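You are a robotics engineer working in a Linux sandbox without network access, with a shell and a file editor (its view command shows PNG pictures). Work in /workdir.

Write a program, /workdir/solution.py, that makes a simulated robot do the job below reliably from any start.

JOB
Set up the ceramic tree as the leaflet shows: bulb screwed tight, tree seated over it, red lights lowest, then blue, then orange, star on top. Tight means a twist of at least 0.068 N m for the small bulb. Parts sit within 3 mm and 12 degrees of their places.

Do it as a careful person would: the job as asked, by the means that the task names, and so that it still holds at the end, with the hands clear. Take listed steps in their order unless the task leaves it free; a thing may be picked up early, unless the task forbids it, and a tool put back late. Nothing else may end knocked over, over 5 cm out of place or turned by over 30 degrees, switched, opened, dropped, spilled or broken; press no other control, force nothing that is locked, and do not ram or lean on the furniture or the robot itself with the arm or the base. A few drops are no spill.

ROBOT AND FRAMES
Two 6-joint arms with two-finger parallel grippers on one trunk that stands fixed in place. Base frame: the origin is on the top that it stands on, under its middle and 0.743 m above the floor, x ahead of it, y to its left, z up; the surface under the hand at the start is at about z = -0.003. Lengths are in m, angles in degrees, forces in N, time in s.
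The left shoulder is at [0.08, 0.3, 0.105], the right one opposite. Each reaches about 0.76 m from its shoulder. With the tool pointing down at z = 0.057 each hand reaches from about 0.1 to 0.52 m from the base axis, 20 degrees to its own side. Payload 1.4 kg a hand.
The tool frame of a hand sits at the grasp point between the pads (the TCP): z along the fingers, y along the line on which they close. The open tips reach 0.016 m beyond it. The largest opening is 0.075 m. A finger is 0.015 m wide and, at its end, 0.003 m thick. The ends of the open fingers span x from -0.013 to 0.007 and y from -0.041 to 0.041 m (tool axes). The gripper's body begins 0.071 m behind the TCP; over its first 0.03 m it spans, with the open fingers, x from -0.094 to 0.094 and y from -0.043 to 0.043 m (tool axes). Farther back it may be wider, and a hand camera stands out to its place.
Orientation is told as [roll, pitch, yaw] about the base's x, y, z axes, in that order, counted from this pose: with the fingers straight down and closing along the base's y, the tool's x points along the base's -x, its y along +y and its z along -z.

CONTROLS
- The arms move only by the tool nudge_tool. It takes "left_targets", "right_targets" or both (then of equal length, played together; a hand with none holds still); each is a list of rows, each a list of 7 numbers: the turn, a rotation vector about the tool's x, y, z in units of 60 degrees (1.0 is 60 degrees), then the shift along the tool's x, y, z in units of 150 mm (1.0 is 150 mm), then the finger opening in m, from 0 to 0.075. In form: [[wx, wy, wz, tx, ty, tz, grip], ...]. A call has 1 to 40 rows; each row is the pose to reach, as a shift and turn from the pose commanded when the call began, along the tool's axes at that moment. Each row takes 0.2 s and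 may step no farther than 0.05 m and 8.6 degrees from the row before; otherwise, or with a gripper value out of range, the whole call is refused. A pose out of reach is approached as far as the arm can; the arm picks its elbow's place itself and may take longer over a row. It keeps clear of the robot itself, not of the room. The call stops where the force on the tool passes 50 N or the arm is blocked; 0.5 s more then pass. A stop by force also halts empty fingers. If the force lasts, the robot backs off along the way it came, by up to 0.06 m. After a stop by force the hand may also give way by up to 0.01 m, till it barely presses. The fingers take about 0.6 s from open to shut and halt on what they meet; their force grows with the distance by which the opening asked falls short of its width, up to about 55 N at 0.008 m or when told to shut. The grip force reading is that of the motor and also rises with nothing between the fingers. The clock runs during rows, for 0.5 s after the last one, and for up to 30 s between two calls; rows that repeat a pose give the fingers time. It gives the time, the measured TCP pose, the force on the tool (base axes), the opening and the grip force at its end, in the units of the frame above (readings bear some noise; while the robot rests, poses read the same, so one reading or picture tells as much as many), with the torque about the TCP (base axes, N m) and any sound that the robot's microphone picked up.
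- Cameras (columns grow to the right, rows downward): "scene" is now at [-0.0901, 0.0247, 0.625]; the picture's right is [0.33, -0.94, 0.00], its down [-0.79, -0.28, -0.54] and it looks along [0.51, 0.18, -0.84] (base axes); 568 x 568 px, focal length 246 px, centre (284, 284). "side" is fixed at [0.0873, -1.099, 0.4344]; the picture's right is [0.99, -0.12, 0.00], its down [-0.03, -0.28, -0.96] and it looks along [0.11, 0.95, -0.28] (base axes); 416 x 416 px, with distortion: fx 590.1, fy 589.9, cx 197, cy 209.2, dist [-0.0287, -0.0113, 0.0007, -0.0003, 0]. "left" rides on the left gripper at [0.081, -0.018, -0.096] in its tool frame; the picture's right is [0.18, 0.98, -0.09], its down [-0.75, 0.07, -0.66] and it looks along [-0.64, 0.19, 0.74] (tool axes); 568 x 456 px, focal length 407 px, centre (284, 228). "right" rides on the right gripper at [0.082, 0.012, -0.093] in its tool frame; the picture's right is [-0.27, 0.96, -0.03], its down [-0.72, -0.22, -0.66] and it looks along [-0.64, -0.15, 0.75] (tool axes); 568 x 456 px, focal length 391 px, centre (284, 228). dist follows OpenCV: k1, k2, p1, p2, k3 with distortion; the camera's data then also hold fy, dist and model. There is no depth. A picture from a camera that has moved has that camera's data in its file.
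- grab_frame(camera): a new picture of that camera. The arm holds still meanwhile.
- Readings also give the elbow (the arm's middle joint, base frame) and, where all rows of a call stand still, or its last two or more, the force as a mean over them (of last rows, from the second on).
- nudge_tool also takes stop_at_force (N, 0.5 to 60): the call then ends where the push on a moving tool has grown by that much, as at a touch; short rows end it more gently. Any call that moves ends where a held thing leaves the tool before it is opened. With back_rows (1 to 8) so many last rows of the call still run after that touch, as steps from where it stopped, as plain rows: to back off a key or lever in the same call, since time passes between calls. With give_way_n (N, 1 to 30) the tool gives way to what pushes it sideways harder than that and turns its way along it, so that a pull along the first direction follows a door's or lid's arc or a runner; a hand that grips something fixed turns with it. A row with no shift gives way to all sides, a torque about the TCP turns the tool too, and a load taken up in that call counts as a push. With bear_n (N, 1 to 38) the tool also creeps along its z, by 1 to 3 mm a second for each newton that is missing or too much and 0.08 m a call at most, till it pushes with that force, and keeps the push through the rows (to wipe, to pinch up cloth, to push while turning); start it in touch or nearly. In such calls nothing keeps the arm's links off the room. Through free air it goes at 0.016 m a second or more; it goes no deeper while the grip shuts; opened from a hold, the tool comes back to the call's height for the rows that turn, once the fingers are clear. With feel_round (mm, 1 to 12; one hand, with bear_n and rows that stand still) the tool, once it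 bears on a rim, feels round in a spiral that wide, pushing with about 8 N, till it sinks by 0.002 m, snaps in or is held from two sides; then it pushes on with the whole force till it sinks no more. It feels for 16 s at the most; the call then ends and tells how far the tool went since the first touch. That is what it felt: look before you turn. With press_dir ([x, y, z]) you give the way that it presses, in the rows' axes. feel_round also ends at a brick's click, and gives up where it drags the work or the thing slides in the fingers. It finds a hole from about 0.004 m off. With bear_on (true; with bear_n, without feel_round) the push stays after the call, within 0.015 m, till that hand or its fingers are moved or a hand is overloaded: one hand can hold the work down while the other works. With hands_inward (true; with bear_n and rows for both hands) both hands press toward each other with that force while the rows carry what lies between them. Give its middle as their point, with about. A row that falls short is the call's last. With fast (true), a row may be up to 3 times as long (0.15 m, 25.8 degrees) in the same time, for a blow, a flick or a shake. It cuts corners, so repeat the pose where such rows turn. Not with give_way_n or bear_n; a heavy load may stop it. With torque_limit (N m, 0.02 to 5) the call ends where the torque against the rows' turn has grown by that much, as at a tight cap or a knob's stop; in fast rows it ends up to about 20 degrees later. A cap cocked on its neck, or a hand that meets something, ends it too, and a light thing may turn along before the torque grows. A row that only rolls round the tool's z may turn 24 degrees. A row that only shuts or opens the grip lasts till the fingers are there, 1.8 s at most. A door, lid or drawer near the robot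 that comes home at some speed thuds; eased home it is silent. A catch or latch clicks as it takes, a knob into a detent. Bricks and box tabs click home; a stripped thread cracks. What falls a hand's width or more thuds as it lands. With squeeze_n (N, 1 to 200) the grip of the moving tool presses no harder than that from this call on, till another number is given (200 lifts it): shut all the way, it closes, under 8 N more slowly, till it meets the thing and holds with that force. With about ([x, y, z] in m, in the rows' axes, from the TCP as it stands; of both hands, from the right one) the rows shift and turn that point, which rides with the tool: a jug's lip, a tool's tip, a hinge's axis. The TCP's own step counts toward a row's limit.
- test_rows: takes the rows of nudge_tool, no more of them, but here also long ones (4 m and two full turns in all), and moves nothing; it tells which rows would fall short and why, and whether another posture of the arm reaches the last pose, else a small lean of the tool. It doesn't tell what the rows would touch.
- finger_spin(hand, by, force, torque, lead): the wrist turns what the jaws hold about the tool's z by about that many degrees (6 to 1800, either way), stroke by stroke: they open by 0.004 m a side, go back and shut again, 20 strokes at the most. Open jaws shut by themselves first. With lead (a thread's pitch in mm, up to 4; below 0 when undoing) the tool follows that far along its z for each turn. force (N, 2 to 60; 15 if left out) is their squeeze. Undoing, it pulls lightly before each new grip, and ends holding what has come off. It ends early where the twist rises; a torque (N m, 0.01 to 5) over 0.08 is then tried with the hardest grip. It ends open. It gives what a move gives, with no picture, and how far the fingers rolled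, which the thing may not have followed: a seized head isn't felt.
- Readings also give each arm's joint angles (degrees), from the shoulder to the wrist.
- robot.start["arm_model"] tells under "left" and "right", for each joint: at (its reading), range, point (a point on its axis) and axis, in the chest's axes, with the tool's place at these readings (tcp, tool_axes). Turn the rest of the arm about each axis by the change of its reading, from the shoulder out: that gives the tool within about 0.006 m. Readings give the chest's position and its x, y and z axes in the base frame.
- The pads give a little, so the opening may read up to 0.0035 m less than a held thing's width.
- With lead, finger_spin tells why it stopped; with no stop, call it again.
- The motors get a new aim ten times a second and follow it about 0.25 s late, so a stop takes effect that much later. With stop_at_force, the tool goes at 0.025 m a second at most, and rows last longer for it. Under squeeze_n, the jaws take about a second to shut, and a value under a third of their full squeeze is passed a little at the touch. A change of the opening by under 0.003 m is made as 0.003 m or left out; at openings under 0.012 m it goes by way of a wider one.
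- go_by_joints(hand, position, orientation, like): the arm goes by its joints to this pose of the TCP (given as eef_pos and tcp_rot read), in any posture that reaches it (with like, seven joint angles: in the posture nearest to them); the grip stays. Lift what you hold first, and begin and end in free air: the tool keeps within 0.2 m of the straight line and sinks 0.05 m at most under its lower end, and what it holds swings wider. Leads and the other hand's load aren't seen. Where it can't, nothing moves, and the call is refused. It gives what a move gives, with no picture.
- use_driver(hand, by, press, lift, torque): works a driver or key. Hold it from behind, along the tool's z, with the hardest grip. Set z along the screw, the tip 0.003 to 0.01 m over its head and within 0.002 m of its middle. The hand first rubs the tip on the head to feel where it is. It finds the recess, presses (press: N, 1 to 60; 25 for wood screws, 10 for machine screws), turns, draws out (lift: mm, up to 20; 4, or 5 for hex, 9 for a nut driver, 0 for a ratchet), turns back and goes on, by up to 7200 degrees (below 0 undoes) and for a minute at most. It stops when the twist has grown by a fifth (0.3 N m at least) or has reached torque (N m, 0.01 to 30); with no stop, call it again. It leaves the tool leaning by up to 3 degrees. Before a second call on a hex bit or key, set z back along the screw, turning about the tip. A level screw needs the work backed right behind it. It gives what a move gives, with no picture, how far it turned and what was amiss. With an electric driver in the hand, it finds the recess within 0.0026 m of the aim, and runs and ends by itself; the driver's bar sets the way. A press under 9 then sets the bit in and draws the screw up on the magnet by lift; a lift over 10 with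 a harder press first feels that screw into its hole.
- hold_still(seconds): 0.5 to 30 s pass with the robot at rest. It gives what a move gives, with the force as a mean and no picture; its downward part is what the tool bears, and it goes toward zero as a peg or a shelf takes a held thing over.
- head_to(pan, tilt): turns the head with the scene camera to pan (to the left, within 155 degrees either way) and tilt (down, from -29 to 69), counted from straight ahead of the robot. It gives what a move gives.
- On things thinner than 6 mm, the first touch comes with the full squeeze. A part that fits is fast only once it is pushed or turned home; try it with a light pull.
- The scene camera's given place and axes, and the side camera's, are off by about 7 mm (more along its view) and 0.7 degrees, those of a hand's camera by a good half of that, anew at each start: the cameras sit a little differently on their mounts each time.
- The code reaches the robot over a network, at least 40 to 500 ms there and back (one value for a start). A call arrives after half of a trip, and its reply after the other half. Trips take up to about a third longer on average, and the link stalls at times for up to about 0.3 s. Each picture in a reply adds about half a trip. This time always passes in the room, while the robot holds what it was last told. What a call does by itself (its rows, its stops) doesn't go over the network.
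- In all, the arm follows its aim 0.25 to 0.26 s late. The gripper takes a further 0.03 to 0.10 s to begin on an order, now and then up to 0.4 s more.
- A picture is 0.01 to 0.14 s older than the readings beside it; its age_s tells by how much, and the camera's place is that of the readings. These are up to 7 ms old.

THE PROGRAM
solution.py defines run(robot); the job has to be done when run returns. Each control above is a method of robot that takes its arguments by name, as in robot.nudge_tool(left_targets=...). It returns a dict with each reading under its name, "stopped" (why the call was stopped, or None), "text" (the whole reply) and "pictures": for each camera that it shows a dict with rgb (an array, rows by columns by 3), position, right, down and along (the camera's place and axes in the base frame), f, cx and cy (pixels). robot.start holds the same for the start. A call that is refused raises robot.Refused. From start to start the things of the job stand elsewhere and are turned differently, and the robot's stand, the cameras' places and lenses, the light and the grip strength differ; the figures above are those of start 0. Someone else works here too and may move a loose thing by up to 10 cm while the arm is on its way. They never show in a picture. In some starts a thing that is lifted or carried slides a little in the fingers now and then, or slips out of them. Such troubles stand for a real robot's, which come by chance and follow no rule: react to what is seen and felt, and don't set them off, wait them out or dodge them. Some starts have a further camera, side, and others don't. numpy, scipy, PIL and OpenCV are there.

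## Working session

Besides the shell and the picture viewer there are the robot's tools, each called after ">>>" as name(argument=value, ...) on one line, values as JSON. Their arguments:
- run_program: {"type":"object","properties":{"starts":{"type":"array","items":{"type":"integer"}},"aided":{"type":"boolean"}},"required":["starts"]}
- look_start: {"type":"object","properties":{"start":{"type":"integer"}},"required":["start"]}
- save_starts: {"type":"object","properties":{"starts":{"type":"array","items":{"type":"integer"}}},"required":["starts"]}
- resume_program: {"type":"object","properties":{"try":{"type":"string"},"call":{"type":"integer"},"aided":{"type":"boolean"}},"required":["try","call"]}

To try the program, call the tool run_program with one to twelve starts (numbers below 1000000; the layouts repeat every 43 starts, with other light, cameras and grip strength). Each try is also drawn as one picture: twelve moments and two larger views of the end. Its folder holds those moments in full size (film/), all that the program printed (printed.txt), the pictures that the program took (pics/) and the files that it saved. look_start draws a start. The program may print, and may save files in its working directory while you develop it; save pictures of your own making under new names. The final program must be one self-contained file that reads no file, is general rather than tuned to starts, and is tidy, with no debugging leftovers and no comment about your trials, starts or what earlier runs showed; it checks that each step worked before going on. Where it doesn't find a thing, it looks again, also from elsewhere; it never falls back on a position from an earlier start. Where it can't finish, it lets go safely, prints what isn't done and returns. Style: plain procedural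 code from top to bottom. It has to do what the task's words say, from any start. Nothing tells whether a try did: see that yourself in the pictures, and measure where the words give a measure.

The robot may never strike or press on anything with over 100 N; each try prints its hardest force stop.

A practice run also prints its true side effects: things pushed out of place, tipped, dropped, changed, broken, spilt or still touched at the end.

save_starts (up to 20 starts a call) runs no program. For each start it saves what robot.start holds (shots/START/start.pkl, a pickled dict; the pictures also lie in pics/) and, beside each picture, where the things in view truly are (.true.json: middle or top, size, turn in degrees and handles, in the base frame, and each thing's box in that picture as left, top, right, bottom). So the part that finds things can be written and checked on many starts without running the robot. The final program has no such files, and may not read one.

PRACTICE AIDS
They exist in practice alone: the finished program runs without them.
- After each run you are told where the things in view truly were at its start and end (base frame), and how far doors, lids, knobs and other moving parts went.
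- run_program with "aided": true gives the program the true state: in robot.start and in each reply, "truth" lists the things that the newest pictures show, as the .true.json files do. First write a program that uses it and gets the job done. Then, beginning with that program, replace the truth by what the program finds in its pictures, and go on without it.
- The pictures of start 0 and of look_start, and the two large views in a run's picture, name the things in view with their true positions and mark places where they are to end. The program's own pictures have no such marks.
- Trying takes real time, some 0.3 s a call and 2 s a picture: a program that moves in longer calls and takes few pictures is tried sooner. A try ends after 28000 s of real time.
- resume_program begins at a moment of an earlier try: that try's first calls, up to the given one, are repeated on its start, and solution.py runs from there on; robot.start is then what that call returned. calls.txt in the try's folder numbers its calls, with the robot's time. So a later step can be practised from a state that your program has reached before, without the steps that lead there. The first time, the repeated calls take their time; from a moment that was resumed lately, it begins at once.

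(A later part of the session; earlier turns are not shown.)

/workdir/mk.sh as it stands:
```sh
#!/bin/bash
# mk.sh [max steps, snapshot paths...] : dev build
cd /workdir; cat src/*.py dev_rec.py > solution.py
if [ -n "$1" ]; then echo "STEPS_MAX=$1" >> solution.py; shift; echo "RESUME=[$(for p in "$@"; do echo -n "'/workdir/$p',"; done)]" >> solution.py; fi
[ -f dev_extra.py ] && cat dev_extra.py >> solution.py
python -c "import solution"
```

```bash
cd /workdir && ls && python fin.py && wc -l final.py solution.py && ls runs | tail -20
```

```text
P.json
armfit.py
armfit2.py
ba.pkl
ba.py
cal.pkl
cal1.py
cal1.txt
cmp.py
cr.py
crop.py
dev_collect.py
dev_fine.py
dev_rec.py
dev_shapes.py
dry.py
dv.py
e1.py
e2.py
e3.py
ed.py
ekf_test.py
fake.py
feas.py
fin.py
final.py
fingerfit.py
fit_all.py
hb1.py
hb2.py
hb3.py
hist.py
lg.sh
lib.py
lib0.py
log.pkl
mk.sh
mont.py
pics
plot.py
probe.pkl
rp.py
runs
scene_test.py
scratch
shots
show_fits.py
solution.py
src
src_016
src_018
src_020
src_021
src_025
src_026
src_027
src_028
src_029
st2.py
st3.py
start0
stats.py
t.py
t1.py
t10.py
t11.py
t12.py
t13.py
t14.py
t15.py
t16.py
t17.py
t18.py
t19.py
t2.py
t20.py
t21.py
t22.py
t23.py
t24.py
t3.py
t4.py
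t5.py
t6.py
t7.py
t8.py
t9.py
tr.sh
tt.py
view
why.py
why2.py
tree_guesses unused {'score'}
never read set()
long [] blank 0 lines 2655
  2655 final.py
  2770 solution.py
  5425 total
028_start105
028_start106
028_start86
028_start89
028_start92
028_start93
028_start96
028_start97
029_start109
029_start110
029_start111
029_start112
029_start113
029_start114
029_start115
029_start130
029_start131
029_start133
029_start141
029_start142
```

```bash
cd /workdir && ls -la runs/029_start109 && df -h . && ./mk.sh && python -c "import ast;ast.parse(open('solution.py').read());print('ok')"
```

```text
total 118632
drwxr-xr-x   4 agent agent    12288 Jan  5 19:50 .
drwxr-xr-x 111 agent agent     4096 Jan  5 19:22 ..
drwxr-xr-x   2 agent agent    36864 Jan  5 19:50 .link
-rw-r--r--   1 agent agent     2872 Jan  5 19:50 at.txt
-rw-r--r--   1 agent agent    10672 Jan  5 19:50 log.txt
drwxr-xr-x   2 agent agent    20480 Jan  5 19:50 pics
-rw-r--r--   1 agent agent        0 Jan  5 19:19 printed.txt
-rw-r--r--   1 agent agent 92304689 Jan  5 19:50 rec.bin
-rw-r--r--   1 agent agent   144300 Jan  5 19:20 snap_0016.pkl
-rw-r--r--   1 agent agent   493906 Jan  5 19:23 snap_0094.pkl
-rw-r--r--   1 agent agent   493919 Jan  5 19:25 snap_0141.pkl
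-rw-r--r--   1 agent agent   493918 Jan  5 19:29 snap_0282.pkl
-rw-r--r--   1 agent agent   494087 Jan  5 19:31 snap_0335.pkl
-rw-r--r--   1 agent agent   494257 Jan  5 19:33 snap_0378.pkl
-rw-r--r--   1 agent agent   494422 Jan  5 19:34 snap_0420.pkl
-rw-r--r--   1 agent agent   494586 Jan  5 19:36 snap_0455.pkl
-rw-r--r--   1 agent agent   494756 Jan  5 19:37 snap_0488.pkl
-rw-r--r--   1 agent agent   494920 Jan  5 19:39 snap_0527.pkl
-rw-r--r--   1 agent agent   495085 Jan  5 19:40 snap_0562.pkl
-rw-r--r--   1 agent agent   495254 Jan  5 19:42 snap_0601.pkl
-rw-r--r--   1 agent agent   495419 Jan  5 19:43 snap_0638.pkl
-rw-r--r--   1 agent agent   495588 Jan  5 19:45 snap_0679.pkl
-rw-r--r--   1 agent agent   495758 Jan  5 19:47 snap_0736.pkl
-rw-r--r--   1 agent agent   495926 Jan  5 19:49 snap_0777.pkl
-rw-r--r--   1 agent agent   131176 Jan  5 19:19 solution.py
-rw-r--r--   1 agent agent   101469 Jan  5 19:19 v001.jpg
-rw-r--r--   1 agent agent    37517 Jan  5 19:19 v002.jpg
-rw-r--r--   1 agent agent    36382 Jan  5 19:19 v003.jpg
-rw-r--r--   1 agent agent    49321 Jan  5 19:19 v004.jpg
-rw-r--r--   1 agent agent    48909 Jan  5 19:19 v005.jpg
-rw-r--r--   1 agent agent   108865 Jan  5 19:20 v006.jpg
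-rw-r--r--   1 agent agent   104520 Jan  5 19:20 v007.jpg
-rw-r--r--   1 agent agent    68282 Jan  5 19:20 v008.jpg
-rw-r--r--   1 agent agent    58027 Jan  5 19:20 v009.jpg
-rw-r--r--   1 agent agent    63509 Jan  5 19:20 v010.jpg
-rw-r--r--   1 agent agent    65866 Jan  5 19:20 v011.jpg
-rw-r--r--   1 agent agent    54998 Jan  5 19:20 v012.jpg
-rw-r--r--   1 agent agent    56696 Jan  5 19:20 v013.jpg
-rw-r--r--   1 agent agent    65885 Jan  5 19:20 v014.jpg
-rw-r--r--   1 agent agent    57677 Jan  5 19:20 v015.jpg
-rw-r--r--   1 agent agent    55774 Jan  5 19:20 v016.jpg
-rw-r--r--   1 agent agent    73476 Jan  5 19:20 v017.jpg
-rw-r--r--   1 agent agent    67037 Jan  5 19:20 v018.jpg
-rw-r--r--   1 agent agent    73684 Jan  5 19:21 v019.jpg
-rw-r--r--   1 agent agent    66098 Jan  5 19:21 v020.jpg
-rw-r--r--   1 agent agent    75876 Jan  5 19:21 v021.jpg
-rw-r--r--   1 agent agent    79688 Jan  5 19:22 v022.jpg
-rw-r--r--   1 agent agent    71040 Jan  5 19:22 v023.jpg
-rw-r--r--   1 agent agent    86645 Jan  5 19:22 v024.jpg
-rw-r--r--   1 agent agent    95427 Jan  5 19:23 v025.jpg
-rw-r--r--   1 agent agent    91330 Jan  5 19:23 v026.jpg
-rw-r--r--   1 agent agent    88912 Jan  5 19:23 v027.jpg
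-rw-r--r--   1 agent agent    87202 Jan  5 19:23 v028.jpg
-rw-r--r--   1 agent agent    90760 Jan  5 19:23 v029.jpg
-rw-r--r--   1 agent agent    80779 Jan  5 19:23 v030.jpg
-rw-r--r--   1 agent agent    82457 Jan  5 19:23 v031.jpg
-rw-r--r--   1 agent agent    77776 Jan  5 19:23 v032.jpg
-rw-r--r--   1 agent agent    76415 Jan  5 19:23 v033.jpg
-rw-r--r--   1 agent agent    77258 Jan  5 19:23 v034.jpg
-rw-r--r--   1 agent agent    82541 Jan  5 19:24 v035.jpg
-rw-r--r--   1 agent agent    47683 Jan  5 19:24 v036.jpg
-rw-r--r--   1 agent agent    46497 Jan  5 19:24 v037.jpg
-rw-r--r--   1 agent agent    46266 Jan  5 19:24 v038.jpg
-rw-r--r--   1 agent agent    46065 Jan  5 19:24 v039.jpg
-rw-r--r--   1 agent agent    46290 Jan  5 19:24 v040.jpg
-rw-r--r--   1 agent agent    83755 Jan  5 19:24 v041.jpg
-rw-r--r--   1 agent agent    82601 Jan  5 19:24 v042.jpg
-rw-r--r--   1 agent agent    91901 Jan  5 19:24 v043.jpg
-rw-r--r--   1 agent agent    91462 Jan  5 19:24 v044.jpg
-rw-r--r--   1 agent agent    80729 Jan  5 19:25 v045.jpg
-rw-r--r--   1 agent agent    91627 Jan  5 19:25 v046.jpg
-rw-r--r--   1 agent agent    79258 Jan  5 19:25 v047.jpg
-rw-r--r--   1 agent agent    90862 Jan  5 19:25 v048.jpg
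-rw-r--r--   1 agent agent    78998 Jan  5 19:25 v049.jpg
-rw-r--r--   1 agent agent    90257 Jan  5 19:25 v050.jpg
-rw-r--r--   1 agent agent    78080 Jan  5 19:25 v051.jpg
-rw-r--r--   1 agent agent    89506 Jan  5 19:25 v052.jpg
-rw-r--r--   1 agent agent    84507 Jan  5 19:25 v053.jpg
-rw-r--r--   1 agent agent    60420 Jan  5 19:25 v054.jpg
-rw-r--r--   1 agent agent    57962 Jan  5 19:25 v055.jpg
-rw-r--r--   1 agent agent    57338 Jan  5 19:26 v056.jpg
-rw-r--r--   1 agent agent    62901 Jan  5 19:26 v057.jpg
-rw-r--r--   1 agent agent    57424 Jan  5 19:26 v058.jpg
-rw-r--r--   1 agent agent    62290 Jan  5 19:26 v059.jpg
-rw-r--r--   1 agent agent    57023 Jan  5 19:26 v060.jpg
-rw-r--r--   1 agent agent    61719 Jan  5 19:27 v061.jpg
-rw-r--r--   1 agent agent    56698 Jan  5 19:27 v062.jpg
-rw-r--r--   1 agent agent    61253 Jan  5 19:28 v063.jpg
-rw-r--r--   1 agent agent    56734 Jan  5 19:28 v064.jpg
-rw-r--r--   1 agent agent    61401 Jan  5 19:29 v065.jpg
-rw-r--r--   1 agent agent    56320 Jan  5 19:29 v066.jpg
-rw-r--r--   1 agent agent    58479 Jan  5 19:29 v067.jpg
-rw-r--r--   1 agent agent    70258 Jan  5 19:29 v068.jpg
-rw-r--r--   1 agent agent    62244 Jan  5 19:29 v069.jpg
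-rw-r--r--   1 agent agent    56279 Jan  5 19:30 v070.jpg
-rw-r--r--   1 agent agent    58616 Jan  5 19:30 v071.jpg
-rw-r--r--   1 agent agent    62645 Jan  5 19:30 v072.jpg
-rw-r--r--   1 agent agent    64035 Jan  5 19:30 v073.jpg
-rw-r--r--   1 agent agent    61061 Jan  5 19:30 v074.jpg
-rw-r--r--   1 agent agent    75985 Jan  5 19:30 v075.jpg
-rw-r--r--   1 agent agent    76093 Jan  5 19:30 v076.jpg
-rw-r--r--   1 agent agent    81308 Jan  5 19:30 v077.jpg
-rw-r--r--   1 agent agent    80484 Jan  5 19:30 v078.jpg
-rw-r--r--   1 agent agent    76657 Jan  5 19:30 v079.jpg
-rw-r--r--   1 agent agent    78654 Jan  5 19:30 v080.jpg
-rw-r--r--   1 agent agent    79389 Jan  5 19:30 v081.jpg
-rw-r--r--   1 agent agent    80381 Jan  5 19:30 v082.jpg
-rw-r--r--   1 agent agent    80062 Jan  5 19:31 v083.jpg
-rw-r--r--   1 agent agent    81214 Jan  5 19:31 v084.jpg
-rw-r--r--   1 agent agent    80457 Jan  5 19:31 v085.jpg
-rw-r--r--   1 agent agent    82493 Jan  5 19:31 v086.jpg
-rw-r--r--   1 agent agent    80368 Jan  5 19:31 v087.jpg
-rw-r--r--   1 agent agent    81969 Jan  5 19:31 v088.jpg
-rw-r--r--   1 agent agent    82856 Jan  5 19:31 v089.jpg
-rw-r--r--   1 agent agent    81708 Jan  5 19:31 v090.jpg
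-rw-r--r--   1 agent agent    74789 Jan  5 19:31 v091.jpg
-rw-r--r--   1 agent agent   101644 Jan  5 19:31 v092.jpg
-rw-r--r--   1 agent agent    96090 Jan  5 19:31 v093.jpg
-rw-r--r--   1 agent agent    91997 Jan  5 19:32 v094.jpg
-rw-r--r--   1 agent agent    88261 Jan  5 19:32 v095.jpg
-rw-r--r--   1 agent agent    94642 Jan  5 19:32 v096.jpg
-rw-r--r--   1 agent agent    83557 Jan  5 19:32 v097.jpg
-rw-r--r--   1 agent agent    80547 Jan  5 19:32 v098.jpg
-rw-r--r--   1 agent agent    70521 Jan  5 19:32 v099.jpg
-rw-r--r--   1 agent agent    71510 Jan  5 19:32 v100.jpg
-rw-r--r--   1 agent agent    79515 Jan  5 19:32 v101.jpg
-rw-r--r--   1 agent agent    70516 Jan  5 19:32 v102.jpg
-rw-r--r--   1 agent agent    77300 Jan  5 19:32 v103.jpg
-rw-r--r--   1 agent agent    71087 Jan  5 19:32 v104.jpg
-rw-r--r--   1 agent agent    75664 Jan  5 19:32 v105.jpg
-rw-r--r--   1 agent agent    70224 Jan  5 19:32 v106.jpg
-rw-r--r--   1 agent agent    77366 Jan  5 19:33 v107.jpg
-rw-r--r--   1 agent agent    70266 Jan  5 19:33 v108.jpg
-rw-r--r--   1 agent agent    82862 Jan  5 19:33 v109.jpg
-rw-r--r--   1 agent agent    70398 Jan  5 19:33 v110.jpg
-rw-r--r--   1 agent agent    70773 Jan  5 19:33 v111.jpg
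-rw-r--r--   1 agent agent    69279 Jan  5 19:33 v112.jpg
-rw-r--r--   1 agent agent    68272 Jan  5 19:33 v113.jpg
-rw-r--r--   1 agent agent    69290 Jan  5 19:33 v114.jpg
-rw-r--r--   1 agent agent    77605 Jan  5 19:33 v115.jpg
-rw-r--r--   1 agent agent    73529 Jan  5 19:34 v116.jpg
-rw-r--r--   1 agent agent    83551 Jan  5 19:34 v117.jpg
-rw-r--r--   1 agent agent    83192 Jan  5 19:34 v118.jpg
-rw-r--r--   1 agent agent    72993 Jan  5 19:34 v119.jpg
-rw-r--r--   1 agent agent    84228 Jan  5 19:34 v120.jpg
-rw-r--r--   1 agent agent    70229 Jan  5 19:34 v121.jpg
-rw-r--r--   1 agent agent    84022 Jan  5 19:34 v122.jpg
-rw-r--r--   1 agent agent    68705 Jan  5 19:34 v123.jpg
-rw-r--r--   1 agent agent    82747 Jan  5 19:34 v124.jpg
-rw-r--r--   1 agent agent    69879 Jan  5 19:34 v125.jpg
-rw-r--r--   1 agent agent    82400 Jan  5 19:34 v126.jpg
-rw-r--r--   1 agent agent    75281 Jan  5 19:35 v127.jpg
-rw-r--r--   1 agent agent    60676 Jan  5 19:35 v128.jpg
-rw-r--r--   1 agent agent    59968 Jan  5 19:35 v129.jpg
-rw-r--r--   1 agent agent    59400 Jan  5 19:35 v130.jpg
-rw-r--r--   1 agent agent    58782 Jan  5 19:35 v131.jpg
-rw-r--r--   1 agent agent    59369 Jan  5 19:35 v132.jpg
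-rw-r--r--   1 agent agent    61341 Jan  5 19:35 v133.jpg
-rw-r--r--   1 agent agent    66259 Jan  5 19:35 v134.jpg
-rw-r--r--   1 agent agent    66784 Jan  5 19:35 v135.jpg
-rw-r--r--   1 agent agent    66090 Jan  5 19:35 v136.jpg
-rw-r--r--   1 agent agent    64774 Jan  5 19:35 v137.jpg
-rw-r--r--   1 agent agent    63925 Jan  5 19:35 v138.jpg
-rw-r--r--   1 agent agent    61366 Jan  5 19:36 v139.jpg
-rw-r--r--   1 agent agent    63083 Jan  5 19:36 v140.jpg
-rw-r--r--   1 agent agent    61659 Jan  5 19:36 v141.jpg
-rw-r--r--   1 agent agent    61728 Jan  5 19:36 v142.jpg
-rw-r--r--   1 agent agent    61673 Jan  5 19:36 v143.jpg
-rw-r--r--   1 agent agent    59204 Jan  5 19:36 v144.jpg
-rw-r--r--   1 agent agent    69772 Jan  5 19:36 v145.jpg
-rw-r--r--   1 agent agent    69727 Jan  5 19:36 v146.jpg
-rw-r--r--   1 agent agent    68072 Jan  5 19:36 v147.jpg
-rw-r--r--   1 agent agent    67446 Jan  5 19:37 v148.jpg
-rw-r--r--   1 agent agent    66747 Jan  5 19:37 v149.jpg
-rw-r--r--   1 agent agent    67205 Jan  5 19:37 v150.jpg
-rw-r--r--   1 agent agent    69574 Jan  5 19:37 v151.jpg
-rw-r--r--   1 agent agent    50350 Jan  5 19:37 v152.jpg
-rw-r--r--   1 agent agent    50264 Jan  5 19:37 v153.jpg
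-rw-r--r--   1 agent agent    50031 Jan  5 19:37 v154.jpg
-rw-r--r--   1 agent agent    50120 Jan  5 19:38 v155.jpg
-rw-r--r--   1 agent agent    51189 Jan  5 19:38 v156.jpg
-rw-r--r--   1 agent agent    65706 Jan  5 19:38 v157.jpg
-rw-r--r--   1 agent agent    68092 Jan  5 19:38 v158.jpg
-rw-r--r--   1 agent agent    67049 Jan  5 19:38 v159.jpg
-rw-r--r--   1 agent agent    67145 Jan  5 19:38 v160.jpg
-rw-r--r--   1 agent agent    66019 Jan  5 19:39 v161.jpg
-rw-r--r--   1 agent agent    68323 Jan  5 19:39 v162.jpg
-rw-r--r--   1 agent agent    67605 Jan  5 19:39 v163.jpg
-rw-r--r--   1 agent agent    53697 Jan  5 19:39 v164.jpg
-rw-r--r--   1 agent agent    53963 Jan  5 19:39 v165.jpg
-rw-r--r--   1 agent agent    54076 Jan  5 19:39 v166.jpg
-rw-r--r--   1 agent agent    53971 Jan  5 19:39 v167.jpg
-rw-r--r--   1 agent agent    54123 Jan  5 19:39 v168.jpg
-rw-r--r--   1 agent agent    76652 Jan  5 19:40 v169.jpg
-rw-r--r--   1 agent agent    72468 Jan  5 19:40 v170.jpg
-rw-r--r--   1 agent agent    73202 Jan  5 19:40 v171.jpg
-rw-r--r--   1 agent agent    70186 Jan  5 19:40 v172.jpg
-rw-r--r--   1 agent agent    68827 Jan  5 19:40 v173.jpg
-rw-r--r--   1 agent agent    68980 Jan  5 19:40 v174.jpg
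-rw-r--r--   1 agent agent    78921 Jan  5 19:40 v175.jpg
-rw-r--r--   1 agent agent    66593 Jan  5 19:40 v176.jpg
-rw-r--r--   1 agent agent    65277 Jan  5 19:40 v177.jpg
-rw-r--r--   1 agent agent    63631 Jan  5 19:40 v178.jpg
-rw-r--r--   1 agent agent    61929 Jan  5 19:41 v179.jpg
-rw-r--r--   1 agent agent    63572 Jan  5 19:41 v180.jpg
-rw-r--r--   1 agent agent    77651 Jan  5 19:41 v181.jpg
-rw-r--r--   1 agent agent    78103 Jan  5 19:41 v182.jpg
-rw-r--r--   1 agent agent    84611 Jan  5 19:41 v183.jpg
-rw-r--r--   1 agent agent    84808 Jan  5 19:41 v184.jpg
-rw-r--r--   1 agent agent    80531 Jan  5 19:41 v185.jpg
-rw-r--r--   1 agent agent    84940 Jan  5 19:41 v186.jpg
-rw-r--r--   1 agent agent    80371 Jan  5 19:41 v187.jpg
-rw-r--r--   1 agent agent    84202 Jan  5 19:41 v188.jpg
-rw-r--r--   1 agent agent    79015 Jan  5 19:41 v189.jpg
-rw-r--r--   1 agent agent    84458 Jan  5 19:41 v190.jpg
-rw-r--r--   1 agent agent    80686 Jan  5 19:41 v191.jpg
-rw-r--r--   1 agent agent    83688 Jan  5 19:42 v192.jpg
-rw-r--r--   1 agent agent    82087 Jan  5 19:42 v193.jpg
-rw-r--r--   1 agent agent    60570 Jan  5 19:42 v194.jpg
-rw-r--r--   1 agent agent    59480 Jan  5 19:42 v195.jpg
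-rw-r--r--   1 agent agent    59736 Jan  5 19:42 v196.jpg
-rw-r--r--   1 agent agent    58623 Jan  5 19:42 v197.jpg
-rw-r--r--   1 agent agent    60959 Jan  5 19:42 v198.jpg
-rw-r--r--   1 agent agent    79508 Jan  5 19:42 v199.jpg
-rw-r--r--   1 agent agent    80861 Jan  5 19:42 v200.jpg
-rw-r--r--   1 agent agent    80627 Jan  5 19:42 v201.jpg
-rw-r--r--   1 agent agent    78518 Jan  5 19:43 v202.jpg
-rw-r--r--   1 agent agent    79984 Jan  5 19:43 v203.jpg
-rw-r--r--   1 agent agent    77610 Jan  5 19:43 v204.jpg
-rw-r--r--   1 agent agent    82676 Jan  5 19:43 v205.jpg
-rw-r--r--   1 agent agent    75398 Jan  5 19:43 v206.jpg
-rw-r--r--   1 agent agent    72289 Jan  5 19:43 v207.jpg
-rw-r--r--   1 agent agent    67210 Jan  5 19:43 v208.jpg
-rw-r--r--   1 agent agent    63901 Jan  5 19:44 v209.jpg
-rw-r--r--   1 agent agent    76258 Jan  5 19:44 v210.jpg
-rw-r--r--   1 agent agent    80469 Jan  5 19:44 v211.jpg
-rw-r--r--   1 agent agent    80292 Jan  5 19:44 v212.jpg
-rw-r--r--   1 agent agent    77715 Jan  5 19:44 v213.jpg
-rw-r--r--   1 agent agent    77747 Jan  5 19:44 v214.jpg
-rw-r--r--   1 agent agent    81632 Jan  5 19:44 v215.jpg
-rw-r--r--   1 agent agent    78549 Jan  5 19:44 v216.jpg
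-rw-r--r--   1 agent agent    80595 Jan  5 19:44 v217.jpg
-rw-r--r--   1 agent agent    78388 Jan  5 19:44 v218.jpg
-rw-r--r--   1 agent agent    79666 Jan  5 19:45 v219.jpg
-rw-r--r--   1 agent agent    78827 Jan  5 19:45 v220.jpg
-rw-r--r--   1 agent agent    83633 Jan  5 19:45 v221.jpg
-rw-r--r--   1 agent agent    76341 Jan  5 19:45 v222.jpg
-rw-r--r--   1 agent agent    84487 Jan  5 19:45 v223.jpg
-rw-r--r--   1 agent agent    85588 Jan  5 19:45 v224.jpg
-rw-r--r--   1 agent agent    81910 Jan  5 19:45 v225.jpg
-rw-r--r--   1 agent agent    78929 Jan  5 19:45 v226.jpg
-rw-r--r--   1 agent agent    76739 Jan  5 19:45 v227.jpg
-rw-r--r--   1 agent agent    86290 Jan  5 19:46 v228.jpg
-rw-r--r--   1 agent agent    83331 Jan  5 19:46 v229.jpg
-rw-r--r--   1 agent agent    86002 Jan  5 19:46 v230.jpg
-rw-r--r--   1 agent agent    83338 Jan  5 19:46 v231.jpg
-rw-r--r--   1 agent agent    81617 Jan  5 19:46 v232.jpg
-rw-r--r--   1 agent agent    89795 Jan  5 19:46 v233.jpg
-rw-r--r--   1 agent agent    82845 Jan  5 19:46 v234.jpg
-rw-r--r--   1 agent agent    88834 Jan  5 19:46 v235.jpg
-rw-r--r--   1 agent agent    81568 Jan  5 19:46 v236.jpg
-rw-r--r--   1 agent agent    88980 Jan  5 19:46 v237.jpg
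-rw-r--r--   1 agent agent    81112 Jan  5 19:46 v238.jpg
-rw-r--r--   1 agent agent    89871 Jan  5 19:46 v239.jpg
-rw-r--r--   1 agent agent    80688 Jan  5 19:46 v240.jpg
-rw-r--r--   1 agent agent    89855 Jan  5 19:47 v241.jpg
-rw-r--r--   1 agent agent    81127 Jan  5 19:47 v242.jpg
-rw-r--r--   1 agent agent    90599 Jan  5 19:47 v243.jpg
-rw-r--r--   1 agent agent    79839 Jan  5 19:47 v244.jpg
-rw-r--r--   1 agent agent    90026 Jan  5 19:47 v245.jpg
-rw-r--r--   1 agent agent    83141 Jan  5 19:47 v246.jpg
-rw-r--r--   1 agent agent    85146 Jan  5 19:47 v247.jpg
-rw-r--r--   1 agent agent    84879 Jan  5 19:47 v248.jpg
-rw-r--r--   1 agent agent    82359 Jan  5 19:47 v249.jpg
-rw-r--r--   1 agent agent    80318 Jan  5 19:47 v250.jpg
-rw-r--r--   1 agent agent    80427 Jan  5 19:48 v251.jpg
-rw-r--r--   1 agent agent    82111 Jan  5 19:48 v252.jpg
-rw-r--r--   1 agent agent   100706 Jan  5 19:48 v253.jpg
-rw-r--r--   1 agent agent    99907 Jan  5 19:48 v254.jpg
-rw-r--r--   1 agent agent    78636 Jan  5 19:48 v255.jpg
-rw-r--r--   1 agent agent    79159 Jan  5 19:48 v256.jpg
-rw-r--r--   1 agent agent   102444 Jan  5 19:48 v257.jpg
-rw-r--r--   1 agent agent    79081 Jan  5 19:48 v258.jpg
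-rw-r--r--   1 agent agent   102400 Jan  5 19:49 v259.jpg
-rw-r--r--   1 agent agent    78272 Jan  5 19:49 v260.jpg
-rw-r--r--   1 agent agent   100173 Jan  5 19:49 v261.jpg
-rw-r--r--   1 agent agent    77507 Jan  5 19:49 v262.jpg
-rw-r--r--   1 agent agent   101713 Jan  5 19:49 v263.jpg
-rw-r--r--   1 agent agent    80320 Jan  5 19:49 v264.jpg
-rw-r--r--   1 agent agent   102880 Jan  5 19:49 v265.jpg
-rw-r--r--   1 agent agent    93792 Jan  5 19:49 v266.jpg
-rw-r--r--   1 agent agent    87681 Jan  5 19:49 v267.jpg
-rw-r--r--   1 agent agent    81779 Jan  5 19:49 v268.jpg
-rw-r--r--   1 agent agent    80573 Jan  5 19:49 v269.jpg
-rw-r--r--   1 agent agent    78016 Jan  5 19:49 v270.jpg
-rw-r--r--   1 agent agent    77701 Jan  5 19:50 v271.jpg
-rw-r--r--   1 agent agent    84039 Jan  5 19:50 v272.jpg
-rw-r--r--   1 agent agent    87402 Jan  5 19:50 v273.jpg
-rw-r--r--   1 agent agent    90199 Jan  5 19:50 v274.jpg
-rw-r--r--   1 agent agent    98509 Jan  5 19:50 v275.jpg
-rw-r--r--   1 agent agent    98995 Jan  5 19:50 v276.jpg
-rw-r--r--   1 agent agent    87834 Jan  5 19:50 v277.jpg
-rw-r--r--   1 agent agent    98134 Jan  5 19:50 v278.jpg
Filesystem      Size  Used Avail Use% Mounted on
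/dev/vda        252G  7.9G   74G  10% /
ok
```

>>> run_program(starts=[109,110])

```text
start 109: the program ran to its end; ended at 1508 s after 912 calls; force stops 0; side effects: none; picture: runs/030_start109/film.png
truly, at the start (base frame, m): tree base middle [0.35, 0.136, 0.018], turned -17.0 degrees; ceramic tree middle [0.268, 0.368, 0.086], turned -59.0 degrees; peg light middle [0.361, -0.163, 0.016], turned 44.0 degrees; peg light middle [0.245, -0.115, 0.021], turned -32.0 degrees; peg light middle [0.278, -0.161, 0.021], turned -53.0 degrees; peg light middle [0.304, -0.205, 0.016], turned -26.0 degrees; peg light middle [0.263, -0.003, 0.016], turned -69.0 degrees; peg light middle [0.199, -0.147, 0.021], turned -16.0 degrees; peg light middle [0.292, -0.082, 0.021], turned -44.0 degrees; peg light middle [0.206, -0.108, 0.021], turned 82.0 degrees; peg light middle [0.259, -0.036, 0.021], turned -117.0 degrees; peg light middle [0.379, -0.021, 0.016], turned 10.0 degrees; star middle [0.333, -0.13, 0.032], turned -149.0 degrees; small bulb middle [0.227, -0.194, 0.008], turned -152.0 degrees; cream cleanser middle [0.572, 0.473, 0.105], turned 47.0 degrees; peg board middle [0.269, -0.098, 0.005], turned -100.0 degrees
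truly, at the end (base frame, m): tree base middle [0.35, 0.136, 0.018], turned -17.0 degrees; ceramic tree middle [0.351, 0.135, 0.115], turned -107.0 degrees; peg light middle [0.292, 0.103, 0.052], turned -116.0 degrees; peg light middle [0.411, 0.168, 0.052], turned -18.0 degrees; peg light middle [0.319, 0.195, 0.052], turned -41.0 degrees; peg light middle [0.384, 0.075, 0.052], turned 3.0 degrees; peg light middle [0.299, 0.151, 0.095], turned 4.0 degrees; peg light middle [0.367, 0.188, 0.095], turned -102.0 degrees; peg light middle [0.403, 0.12, 0.095], turned 45.0 degrees; peg light middle [0.336, 0.083, 0.095], turned 130.0 degrees; peg light middle [0.386, 0.155, 0.138], turned 135.0 degrees; peg light middle [0.332, 0.171, 0.138], turned -86.0 degrees; peg light middle [0.316, 0.116, 0.138], turned -180.0 degrees; peg light middle [0.371, 0.1, 0.138], turned -131.0 degrees; star middle [0.351, 0.136, 0.223], turned -106.0 degrees; small bulb middle [0.35, 0.136, 0.052], turned -12.0 degrees
The tree is set up.

start 110: the program ran to its end; ended at 5090 s after 2406 calls; force stops 0; side effects: none; picture: runs/030_start110/film.png
truly, at the start (base frame, m): tree base middle [0.34, 0.13, 0.015], turned -167.0 degrees; ceramic tree middle [0.415, 0.338, 0.087], turned -70.0 degrees; peg light middle [0.374, -0.218, 0.013], turned -126.0 degrees; peg light middle [0.406, -0.151, 0.0], turned 80.0 degrees; peg light middle [0.307, -0.114, 0.018], turned 67.0 degrees; peg light middle [0.384, -0.004, 0.013], turned 76.0 degrees; peg light middle [0.292, 0.001, 0.0], turned -2.0 degrees; peg light middle [0.273, -0.065, 0.018], turned -128.0 degrees; peg light middle [0.289, -0.311, 0.0], turned -164.0 degrees; peg light middle [0.318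, -0.265, 0.0], turned 169.0 degrees; peg light middle [0.25, -0.19, 0.018], turned 160.0 degrees; peg light middle [0.265, -0.107, 0.018], turned -21.0 degrees; peg light middle [0.163, -0.023, 0.013], turned 32.0 degrees; peg light middle [0.357, -0.045, 0.013], turned -61.0 degrees; star middle [0.35, -0.166, 0.03], turned -155.0 degrees; small bulb middle [0.366, -0.082, 0.025], turned 51.0 degrees
truly, at the end (base frame, m): tree base middle [0.34, 0.13, 0.015], turned -167.0 degrees; ceramic tree middle [0.339, 0.131, 0.118], turned -76.0 degrees; peg light middle [0.302, 0.069, 0.051], turned -177.0 degrees; peg light middle [0.401, 0.094, 0.051], turned -177.0 degrees; peg light middle [0.375, 0.193, 0.051], turned 112.0 degrees; peg light middle [0.277, 0.167, 0.051], turned 55.0 degrees; peg light middle [0.325, 0.186, 0.097], turned 139.0 degrees; peg light middle [0.395, 0.146, 0.097], turned 58.0 degrees; peg light middle [0.353, 0.075, 0.097], turned 128.0 degrees; peg light middle [0.283, 0.116, 0.097], turned -77.0 degrees; peg light middle [0.375, 0.109, 0.143], turned 105.0 degrees; peg light middle [0.302, 0.152, 0.143], turned -66.0 degrees; peg light middle [0.361, 0.168, 0.143], turned 14.0 degrees; peg light middle [0.318, 0.094, 0.143], turned -99.0 degrees; star middle [0.339, 0.131, 0.232], turned -165.0 degrees; small bulb middle [0.34, 0.13, 0.051], turned 9.0 degrees
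Mishap: the orange has left the fingers
The tree is set up.
```

```bash
cd /workdir && cat tr.sh; ./tr.sh 030 | cut -c1-200 | head -60; grep stroke runs/030_start1*/log.txt | cut -c1-160; wc -l runs/030_start110/log.txt
```

```text
#!/bin/bash
# tr.sh RUN [context] : troubles of a run
for d in /workdir/runs/$1*; do echo "== $(basename $d) $(tail -n1 $d/log.txt)"; grep -v SNAP $d/log.txt | grep -B${2:-0} -E 'TROUBLE|!!|Error|lost|no watch|File' | grep -v '^--' | cut -c1-200; done
== 030_start109 912 1508s p327 size 0.962 table -3.8 real 1789 cpu 202
== 030_start110 2406 5090s p714 size 1.018 table -7.3 real 5503 cpu 1455
492 842s p150 lost red 56
515 895s p156 lost red 158
533 940s p161 lost red 161
551 986s p166 lost red 163
573 1039s p172 lost red 170
597 1096s p178 lost red 174
616 1145s p183 lost red 177
636 1196s p188 lost red 180
655 1245s p194 lost red 183
675 1293s p199 lost red 187
694 1338s p204 lost red 189
713 1384s p209 lost red 196
734 1428s p214 lost red 202
789 1528s p232 lost red 212
812 1583s p237 lost red 216
837 1644s p245 lost red 219
856 1694s p250 lost red 221
875 1737s p255 lost red 225
899 1800s p261 lost red 232
922 1859s p268 lost red 241
942 1903s p273 lost red 246
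966 1965s p279 lost red 251
987 2017s p284 lost red 254
1005 2061s p289 lost red 257
1021 2099s p294 lost red 261
1042 2148s p299 lost red 264
1063 2197s p305 lost red 268
1085 2251s p310 lost red 274
1108 2311s p315 lost red 277
1130 2365s p320 lost red 280
1153 2428s p326 lost red 285
1172 2476s p331 lost red 287
1191 2524s p336 lost red 290
1208 2569s p341 lost red 293
1226 2619s p346 lost red 298
1246 2670s p351 lost red 300
1266 2721s p356 lost red 302
1286 2768s p361 lost red 304
1307 2827s p367 lost red 308
1326 2876s p372 lost red 310
1350 2931s p379 lost red 319
1371 2982s p384 lost red 322
1403 3067s p391 lost red 328
1423 3120s p397 lost red 335
1443 3173s p402 lost red 339
1462 3223s p407 lost red 344
1483 3279s p414 lost red 351
1500 3327s p419 lost red 353
1519 3373s p424 lost red 357
1539 3421s p430 lost red 364
1558 3468s p435 lost red 367
1575 3511s p440 lost red 371
1593 3555s p445 lost red 374
1610 3599s p450 lost red 381
1631 3650s p455 lost red 383
1652 3710s p460 lost red 386
1670 3755s p465 lost red 389
1690 3804s p470 lost red 394
runs/030_start109/log.txt:165 305s p58 stroke 150 squeeze 6 twist -0.0156 idle 0.0422 height 34.8
runs/030_start109/log.txt:177 328s p60 stroke 300 squeeze 6 twist -0.00556 idle 0.0422 height 33.8
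runs/030_start109/log.txt:189 352s p62 stroke 450 squeeze 6 twist -0.0156 idle 0.0422 height 32.7
runs/030_start109/log.txt:218 397s p64 stroke 600 squeeze 6 twist 0.0211 idle 0.0422 height 31.5
runs/030_start109/log.txt:248 443s p66 stroke 750 squeeze 6 twist 0.0278 idle 0.0422 height 30.5
runs/030_start109/log.txt:270 477s p68 stroke 847 squeeze 10 twist 0.174 idle 0.0422 height 29.8
runs/030_start110/log.txt:164 342s p57 stroke 150 squeeze 6 twist 0.0122 idle 0.0211 height 35.5
runs/030_start110/log.txt:176 364s p59 stroke 300 squeeze 6 twist -0.0211 idle 0.0211 height 34.3
runs/030_start110/log.txt:188 385s p61 stroke 450 squeeze 6 twist 0.0156 idle 0.0211 height 33.3
runs/030_start110/log.txt:202 409s p63 stroke 600 squeeze 6 twist 0.00222 idle 0.0211 height 32.2
runs/030_start110/log.txt:234 454s p65 stroke 750 squeeze 6 twist 0.0189 idle 0.0211 height 31
runs/030_start110/log.txt:264 496s p67 stroke 900 squeeze 6 twist 0.0256 idle 0.0211 height 30.1
runs/030_start110/log.txt:277 516s p69 stroke 930 squeeze 10 twist 0.272 idle 0.0211 height 29.4
571 runs/030_start110/log.txt
```

View /workdir/runs/030_start110/film.png

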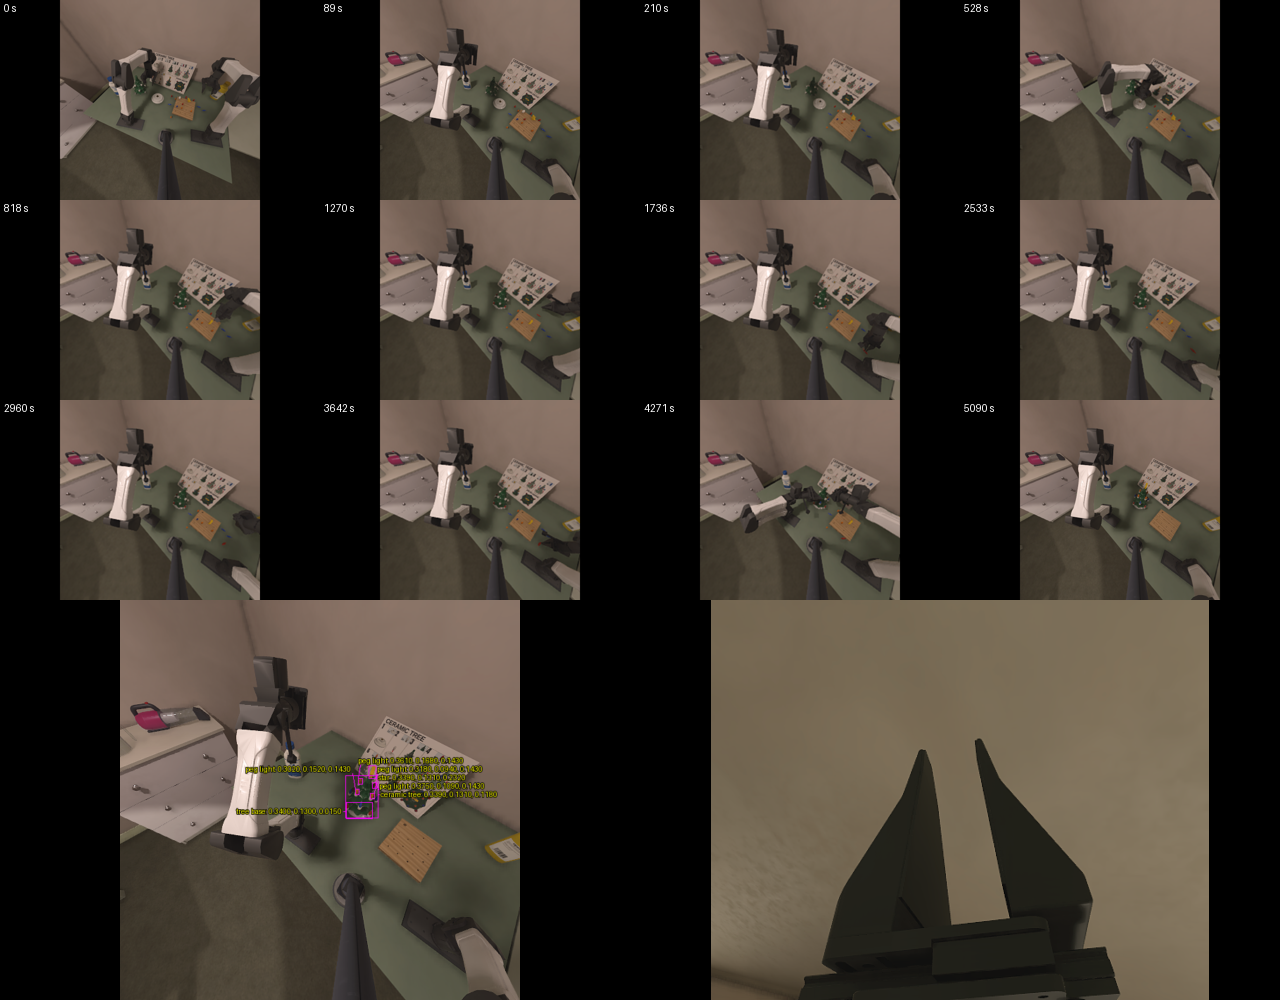

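```bash
cd /workdir && grep -v SNAP runs/030_start110/log.txt | sed -n 60,130p | cut -c1-220; grep -v SNAP runs/030_start110/log.txt | grep -n -A25 'lost red 394' | cut -c1-200
```

```text
326 578s p89   bring tree 0 [-0.4,0.6,0.2] slip [0.5,0.3,0.4,0.2,-0.1,0.2] [2.1,-0.4,-1.8] 3.86
335 586s p93 put tree [0.4,-0.5,-0.4,0.1,-0.1,0.4]
335 586s p93 move red 68 left ('red', 1) cost 0.94 lean -40
347 608s p97 take red 68 miss [-0.0,-0.2,-0.7,-0.4,-0.8,-0.7]
348 611s p97   width 12.1 12.7 force 20.9
362 637s p103   bring red 15 [0.1,-0.3,0.0] slip [0.1,-0.2,0.0,-0.2,-0.6,0.1] [-0.2,0.8,0.9] 
366 640s p105   bring red 8 [0.1,0.4,-0.4] slip [0.1,-0.2,0.0,-0.2,-0.6,0.1] [1.9,-0.6,0.4] 
369 642s p107   bring red 1.5 [-0.4,0.4,0.2] slip [0.1,-0.2,0.0,-0.2,-0.6,0.1] [1.7,0.7,0.5] 
376 650s p111 put red [-0.1,-0.2,-0.1,0.3,0.1,0.2]
376 650s p111 move red 30 left ('red', 0) cost 1.08 lean 10
390 676s p115 take red 30 miss [0.5,0.6,-0.7,1.1,-0.2,-0.0]
391 678s p115   width 12.1 12.7 force 19.6
402 694s p119   bring red 15 [-0.3,0.2,-1.0] slip [0.3,-0.0,-0.0,-0.4,0.4,-0.1] [-0.8,0.2,0.8] 
404 696s p120   bring red 8 [0.2,0.2,-0.4] slip [0.4,0.0,-0.0,-0.4,0.2,-0.0] [0.5,1.3,1.5] 
407 699s p121   bring red 1.5 [0.4,0.3,0.8] slip [0.4,0.0,-0.0,-0.4,0.2,-0.0] [-0.4,0.6,0.7] 
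412 706s p123 put red [0.1,0.1,0.1,-0.0,-0.9,-0.1]
412 706s p123 move red 55 right ('red', 2) cost 2.38 lean 10
414 713s p123 pull [1.7,0.2,1.1,-2.0,1.0,1.1]
424 724s p127 take red 55 miss [-0.6,-0.5,-0.6,-0.1,-0.3,-0.3]
425 727s p127   width 12.1 12.7 force 18.4
437 744s p131   bring red 15 [0.3,-0.6,-0.5] slip [0.0,0.1,0.3,0.3,0.3,-0.2] [-0.5,-1.0,0.2] 
441 748s p132   bring red 8 [-0.1,-0.3,1.7] slip [-0.0,0.1,0.3,0.3,0.4,-0.2] [-1.9,-1.3,-0.7] 
443 751s p133   bring red 1.5 [-0.1,-0.4,0.4] slip [-0.0,0.1,0.3,0.3,0.4,-0.3] [-1.8,-1.2,-0.7] 
448 759s p135 put red [0.1,-0.3,0.2,-0.5,-1.1,0.2]
448 759s p135 move star 27 right None cost 0.104 lean 0
457 779s p139 take star 27 miss [1.0,0.4,-0.8,0.3,-0.2,0.0]
458 782s p139   width 12.1 11.8 force 23.6
467 792s p143   bring star 15 [0.7,0.2,-0.7] slip [0.7,0.5,0.8,0.9,-1.4,3.2] [-0.2,-0.5,0.5] 
471 796s p144   bring star 8 [-0.7,-0.1,-0.4] slip [0.7,0.5,0.8,0.9,-1.4,3.1] [-1.7,-0.3,0.6] 
473 797s p145   bring star 1.5 [-0.7,-0.2,-0.1] slip [0.7,0.5,0.8,1.0,-1.5,3.1] [-0.4,0.6,1.7] 
478 804s p147 put star [0.3,-0.1,0.0,-0.7,0.3,0.3]
478 804s p147 best push 4.31
478 804s p147 push red 56 right [-10.4,-57.1,0.0]
492 842s p150 lost red 56
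499 856s p153 found red 158 9.2 [True, None, True] [404.6,-204.3,-1.4] tilt 91
499 856s p153 best push 0.918
499 856s p153 push red 158 right [-26.2,10.0,0.0]
515 895s p156 lost red 158
519 904s p158 found red 161 10.3 [True, True] [390.8,-191.6,-1.6] tilt 90
519 904s p158 best push 0.992
519 904s p158 push red 161 right [6.9,-27.1,0.0]
533 940s p161 lost red 161
537 947s p163 found red 163 9.86 [True, True] [403.9,-205.6,-1.6] tilt 90
537 947s p163 best push 0.992
537 947s p163 push red 163 right [16.9,-55.5,0.0]
551 986s p166 lost red 163
558 998s p169 found red 170 8.98 [True, None, True] [434.5,-237.5,-1.6] tilt 91
558 998s p169 best push 1.01
558 998s p169 push red 170 right [22.4,16.8,0.0]
573 1039s p172 lost red 170
580 1054s p175 found red 174 9.25 [True, None, True] [449.0,-224.7,-2.0] tilt 89
580 1054s p175 best push 1.34
580 1054s p175 push red 174 right [-50.0,-29.4,0.0]
597 1096s p178 lost red 174
601 1104s p180 found red 177 9.39 [True, True] [422.0,-246.3,-1.8] tilt 90
601 1104s p180 best push 0.769
601 1104s p180 push red 177 right [-25.3,-11.9,0.0]
616 1145s p183 lost red 177
620 1152s p185 found red 180 8.99 [True, True] [410.7,-255.7,-1.3] tilt 91
620 1152s p185 best push 0.702
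620 1152s p185 push red 180 right [27.5,5.2,0.0]
636 1196s p188 lost red 180
643 1209s p191 found red 183 8.87 [True, None, True] [433.0,-252.0,-1.5] tilt 90
643 1209s p191 best push 0.708
643 1209s p191 push red 183 right [-5.3,27.5,0.0]
655 1245s p194 lost red 183
659 1252s p196 found red 187 8.88 [True, True] [421.4,-237.8,-1.7] tilt 90
659 1252s p196 best push 0.783
659 1252s p196 push red 187 right [-39.6,-42.4,0.0]
675 1293s p199 lost red 187
679 1299s p201 found red 189 8.79 [True, True] [388.3,-248.7,-1.6] tilt 90
334:1690 3804s p470 lost red 394
335-1694 3815s p471 pull [1.1,0.5,0.8,0.4,-0.7,1.3]
336-1697 3822s p472 pull [-1.5,-0.5,0.3,-1.7,-1.7,-0.9]
337-1701 3829s p473 found red 405 8.48 [True, None, True] [137.1,-161.1,-1.4] tilt 90
338-1701 3829s p473 best push 1.59
339-1701 3829s p473 push red 405 right [-1.7,-27.9,0.0]
340-1704 3851s p473 pull [-1.1,-0.3,1.4,-1.6,-1.3,-1.2]
341-1719 3874s p476 lost red 405
342-1725 3893s p478 pull [1.7,-0.2,-0.7,-1.1,2.2,-0.1]
343-1729 3901s p479 found red 416 8.21 [True, True, None] [130.9,-177.0,-1.3] tilt 90
344-1729 3901s p479 best push 1.24
345-1729 3901s p479 push red 416 left [-0.5,28.0,0.0]
346-1747 3944s p482 lost red 416
347-1756 3965s p485 found red 421 8.08 [True, None, True] [137.1,-160.8,-1.4] tilt 90
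348-1756 3965s p485 best push 1.1
349-1756 3965s p485 push red 421 right [2.0,27.9,0.0]
350-1770 4004s p488 lost red 421
351-1775 4013s p490 found orange 430 33.8 [True, True] [194.2,-34.7,-1.0] tilt 91
352-1775 4013s p490 move red 114 right ('red', 3) cost 2.28 lean 20
353-1786 4030s p494 take red 114 miss [-0.4,-0.4,0.0,0.7,0.3,0.7]
354-1787 4033s p494   width 12.1 12.6 force 21.5
355-1800 4054s p498   bring red 15 [-0.7,-0.3,1.1] slip [0.5,-0.7,-0.1,-1.1,-0.5,-0.1] [3.5,1.7,0.3] 
356-1803 4058s p499   bring red 8 [-0.2,-0.3,0.5] slip [0.5,-0.8,-0.0,-1.2,-0.5,-0.2] [3.4,2.3,0.6] 
357-1807 4062s p500   bring red 1.5 [-0.4,-0.6,-0.4] slip [0.5,-0.8,-0.0,-1.3,-0.4,-0.2] [1.3,0.8,-0.4] 
358-1812 4069s p502 put red [-0.1,-0.0,-0.1,-1.0,-0.3,-0.3]
359-1824 4099s p506 check_on orange 430 2 4
```

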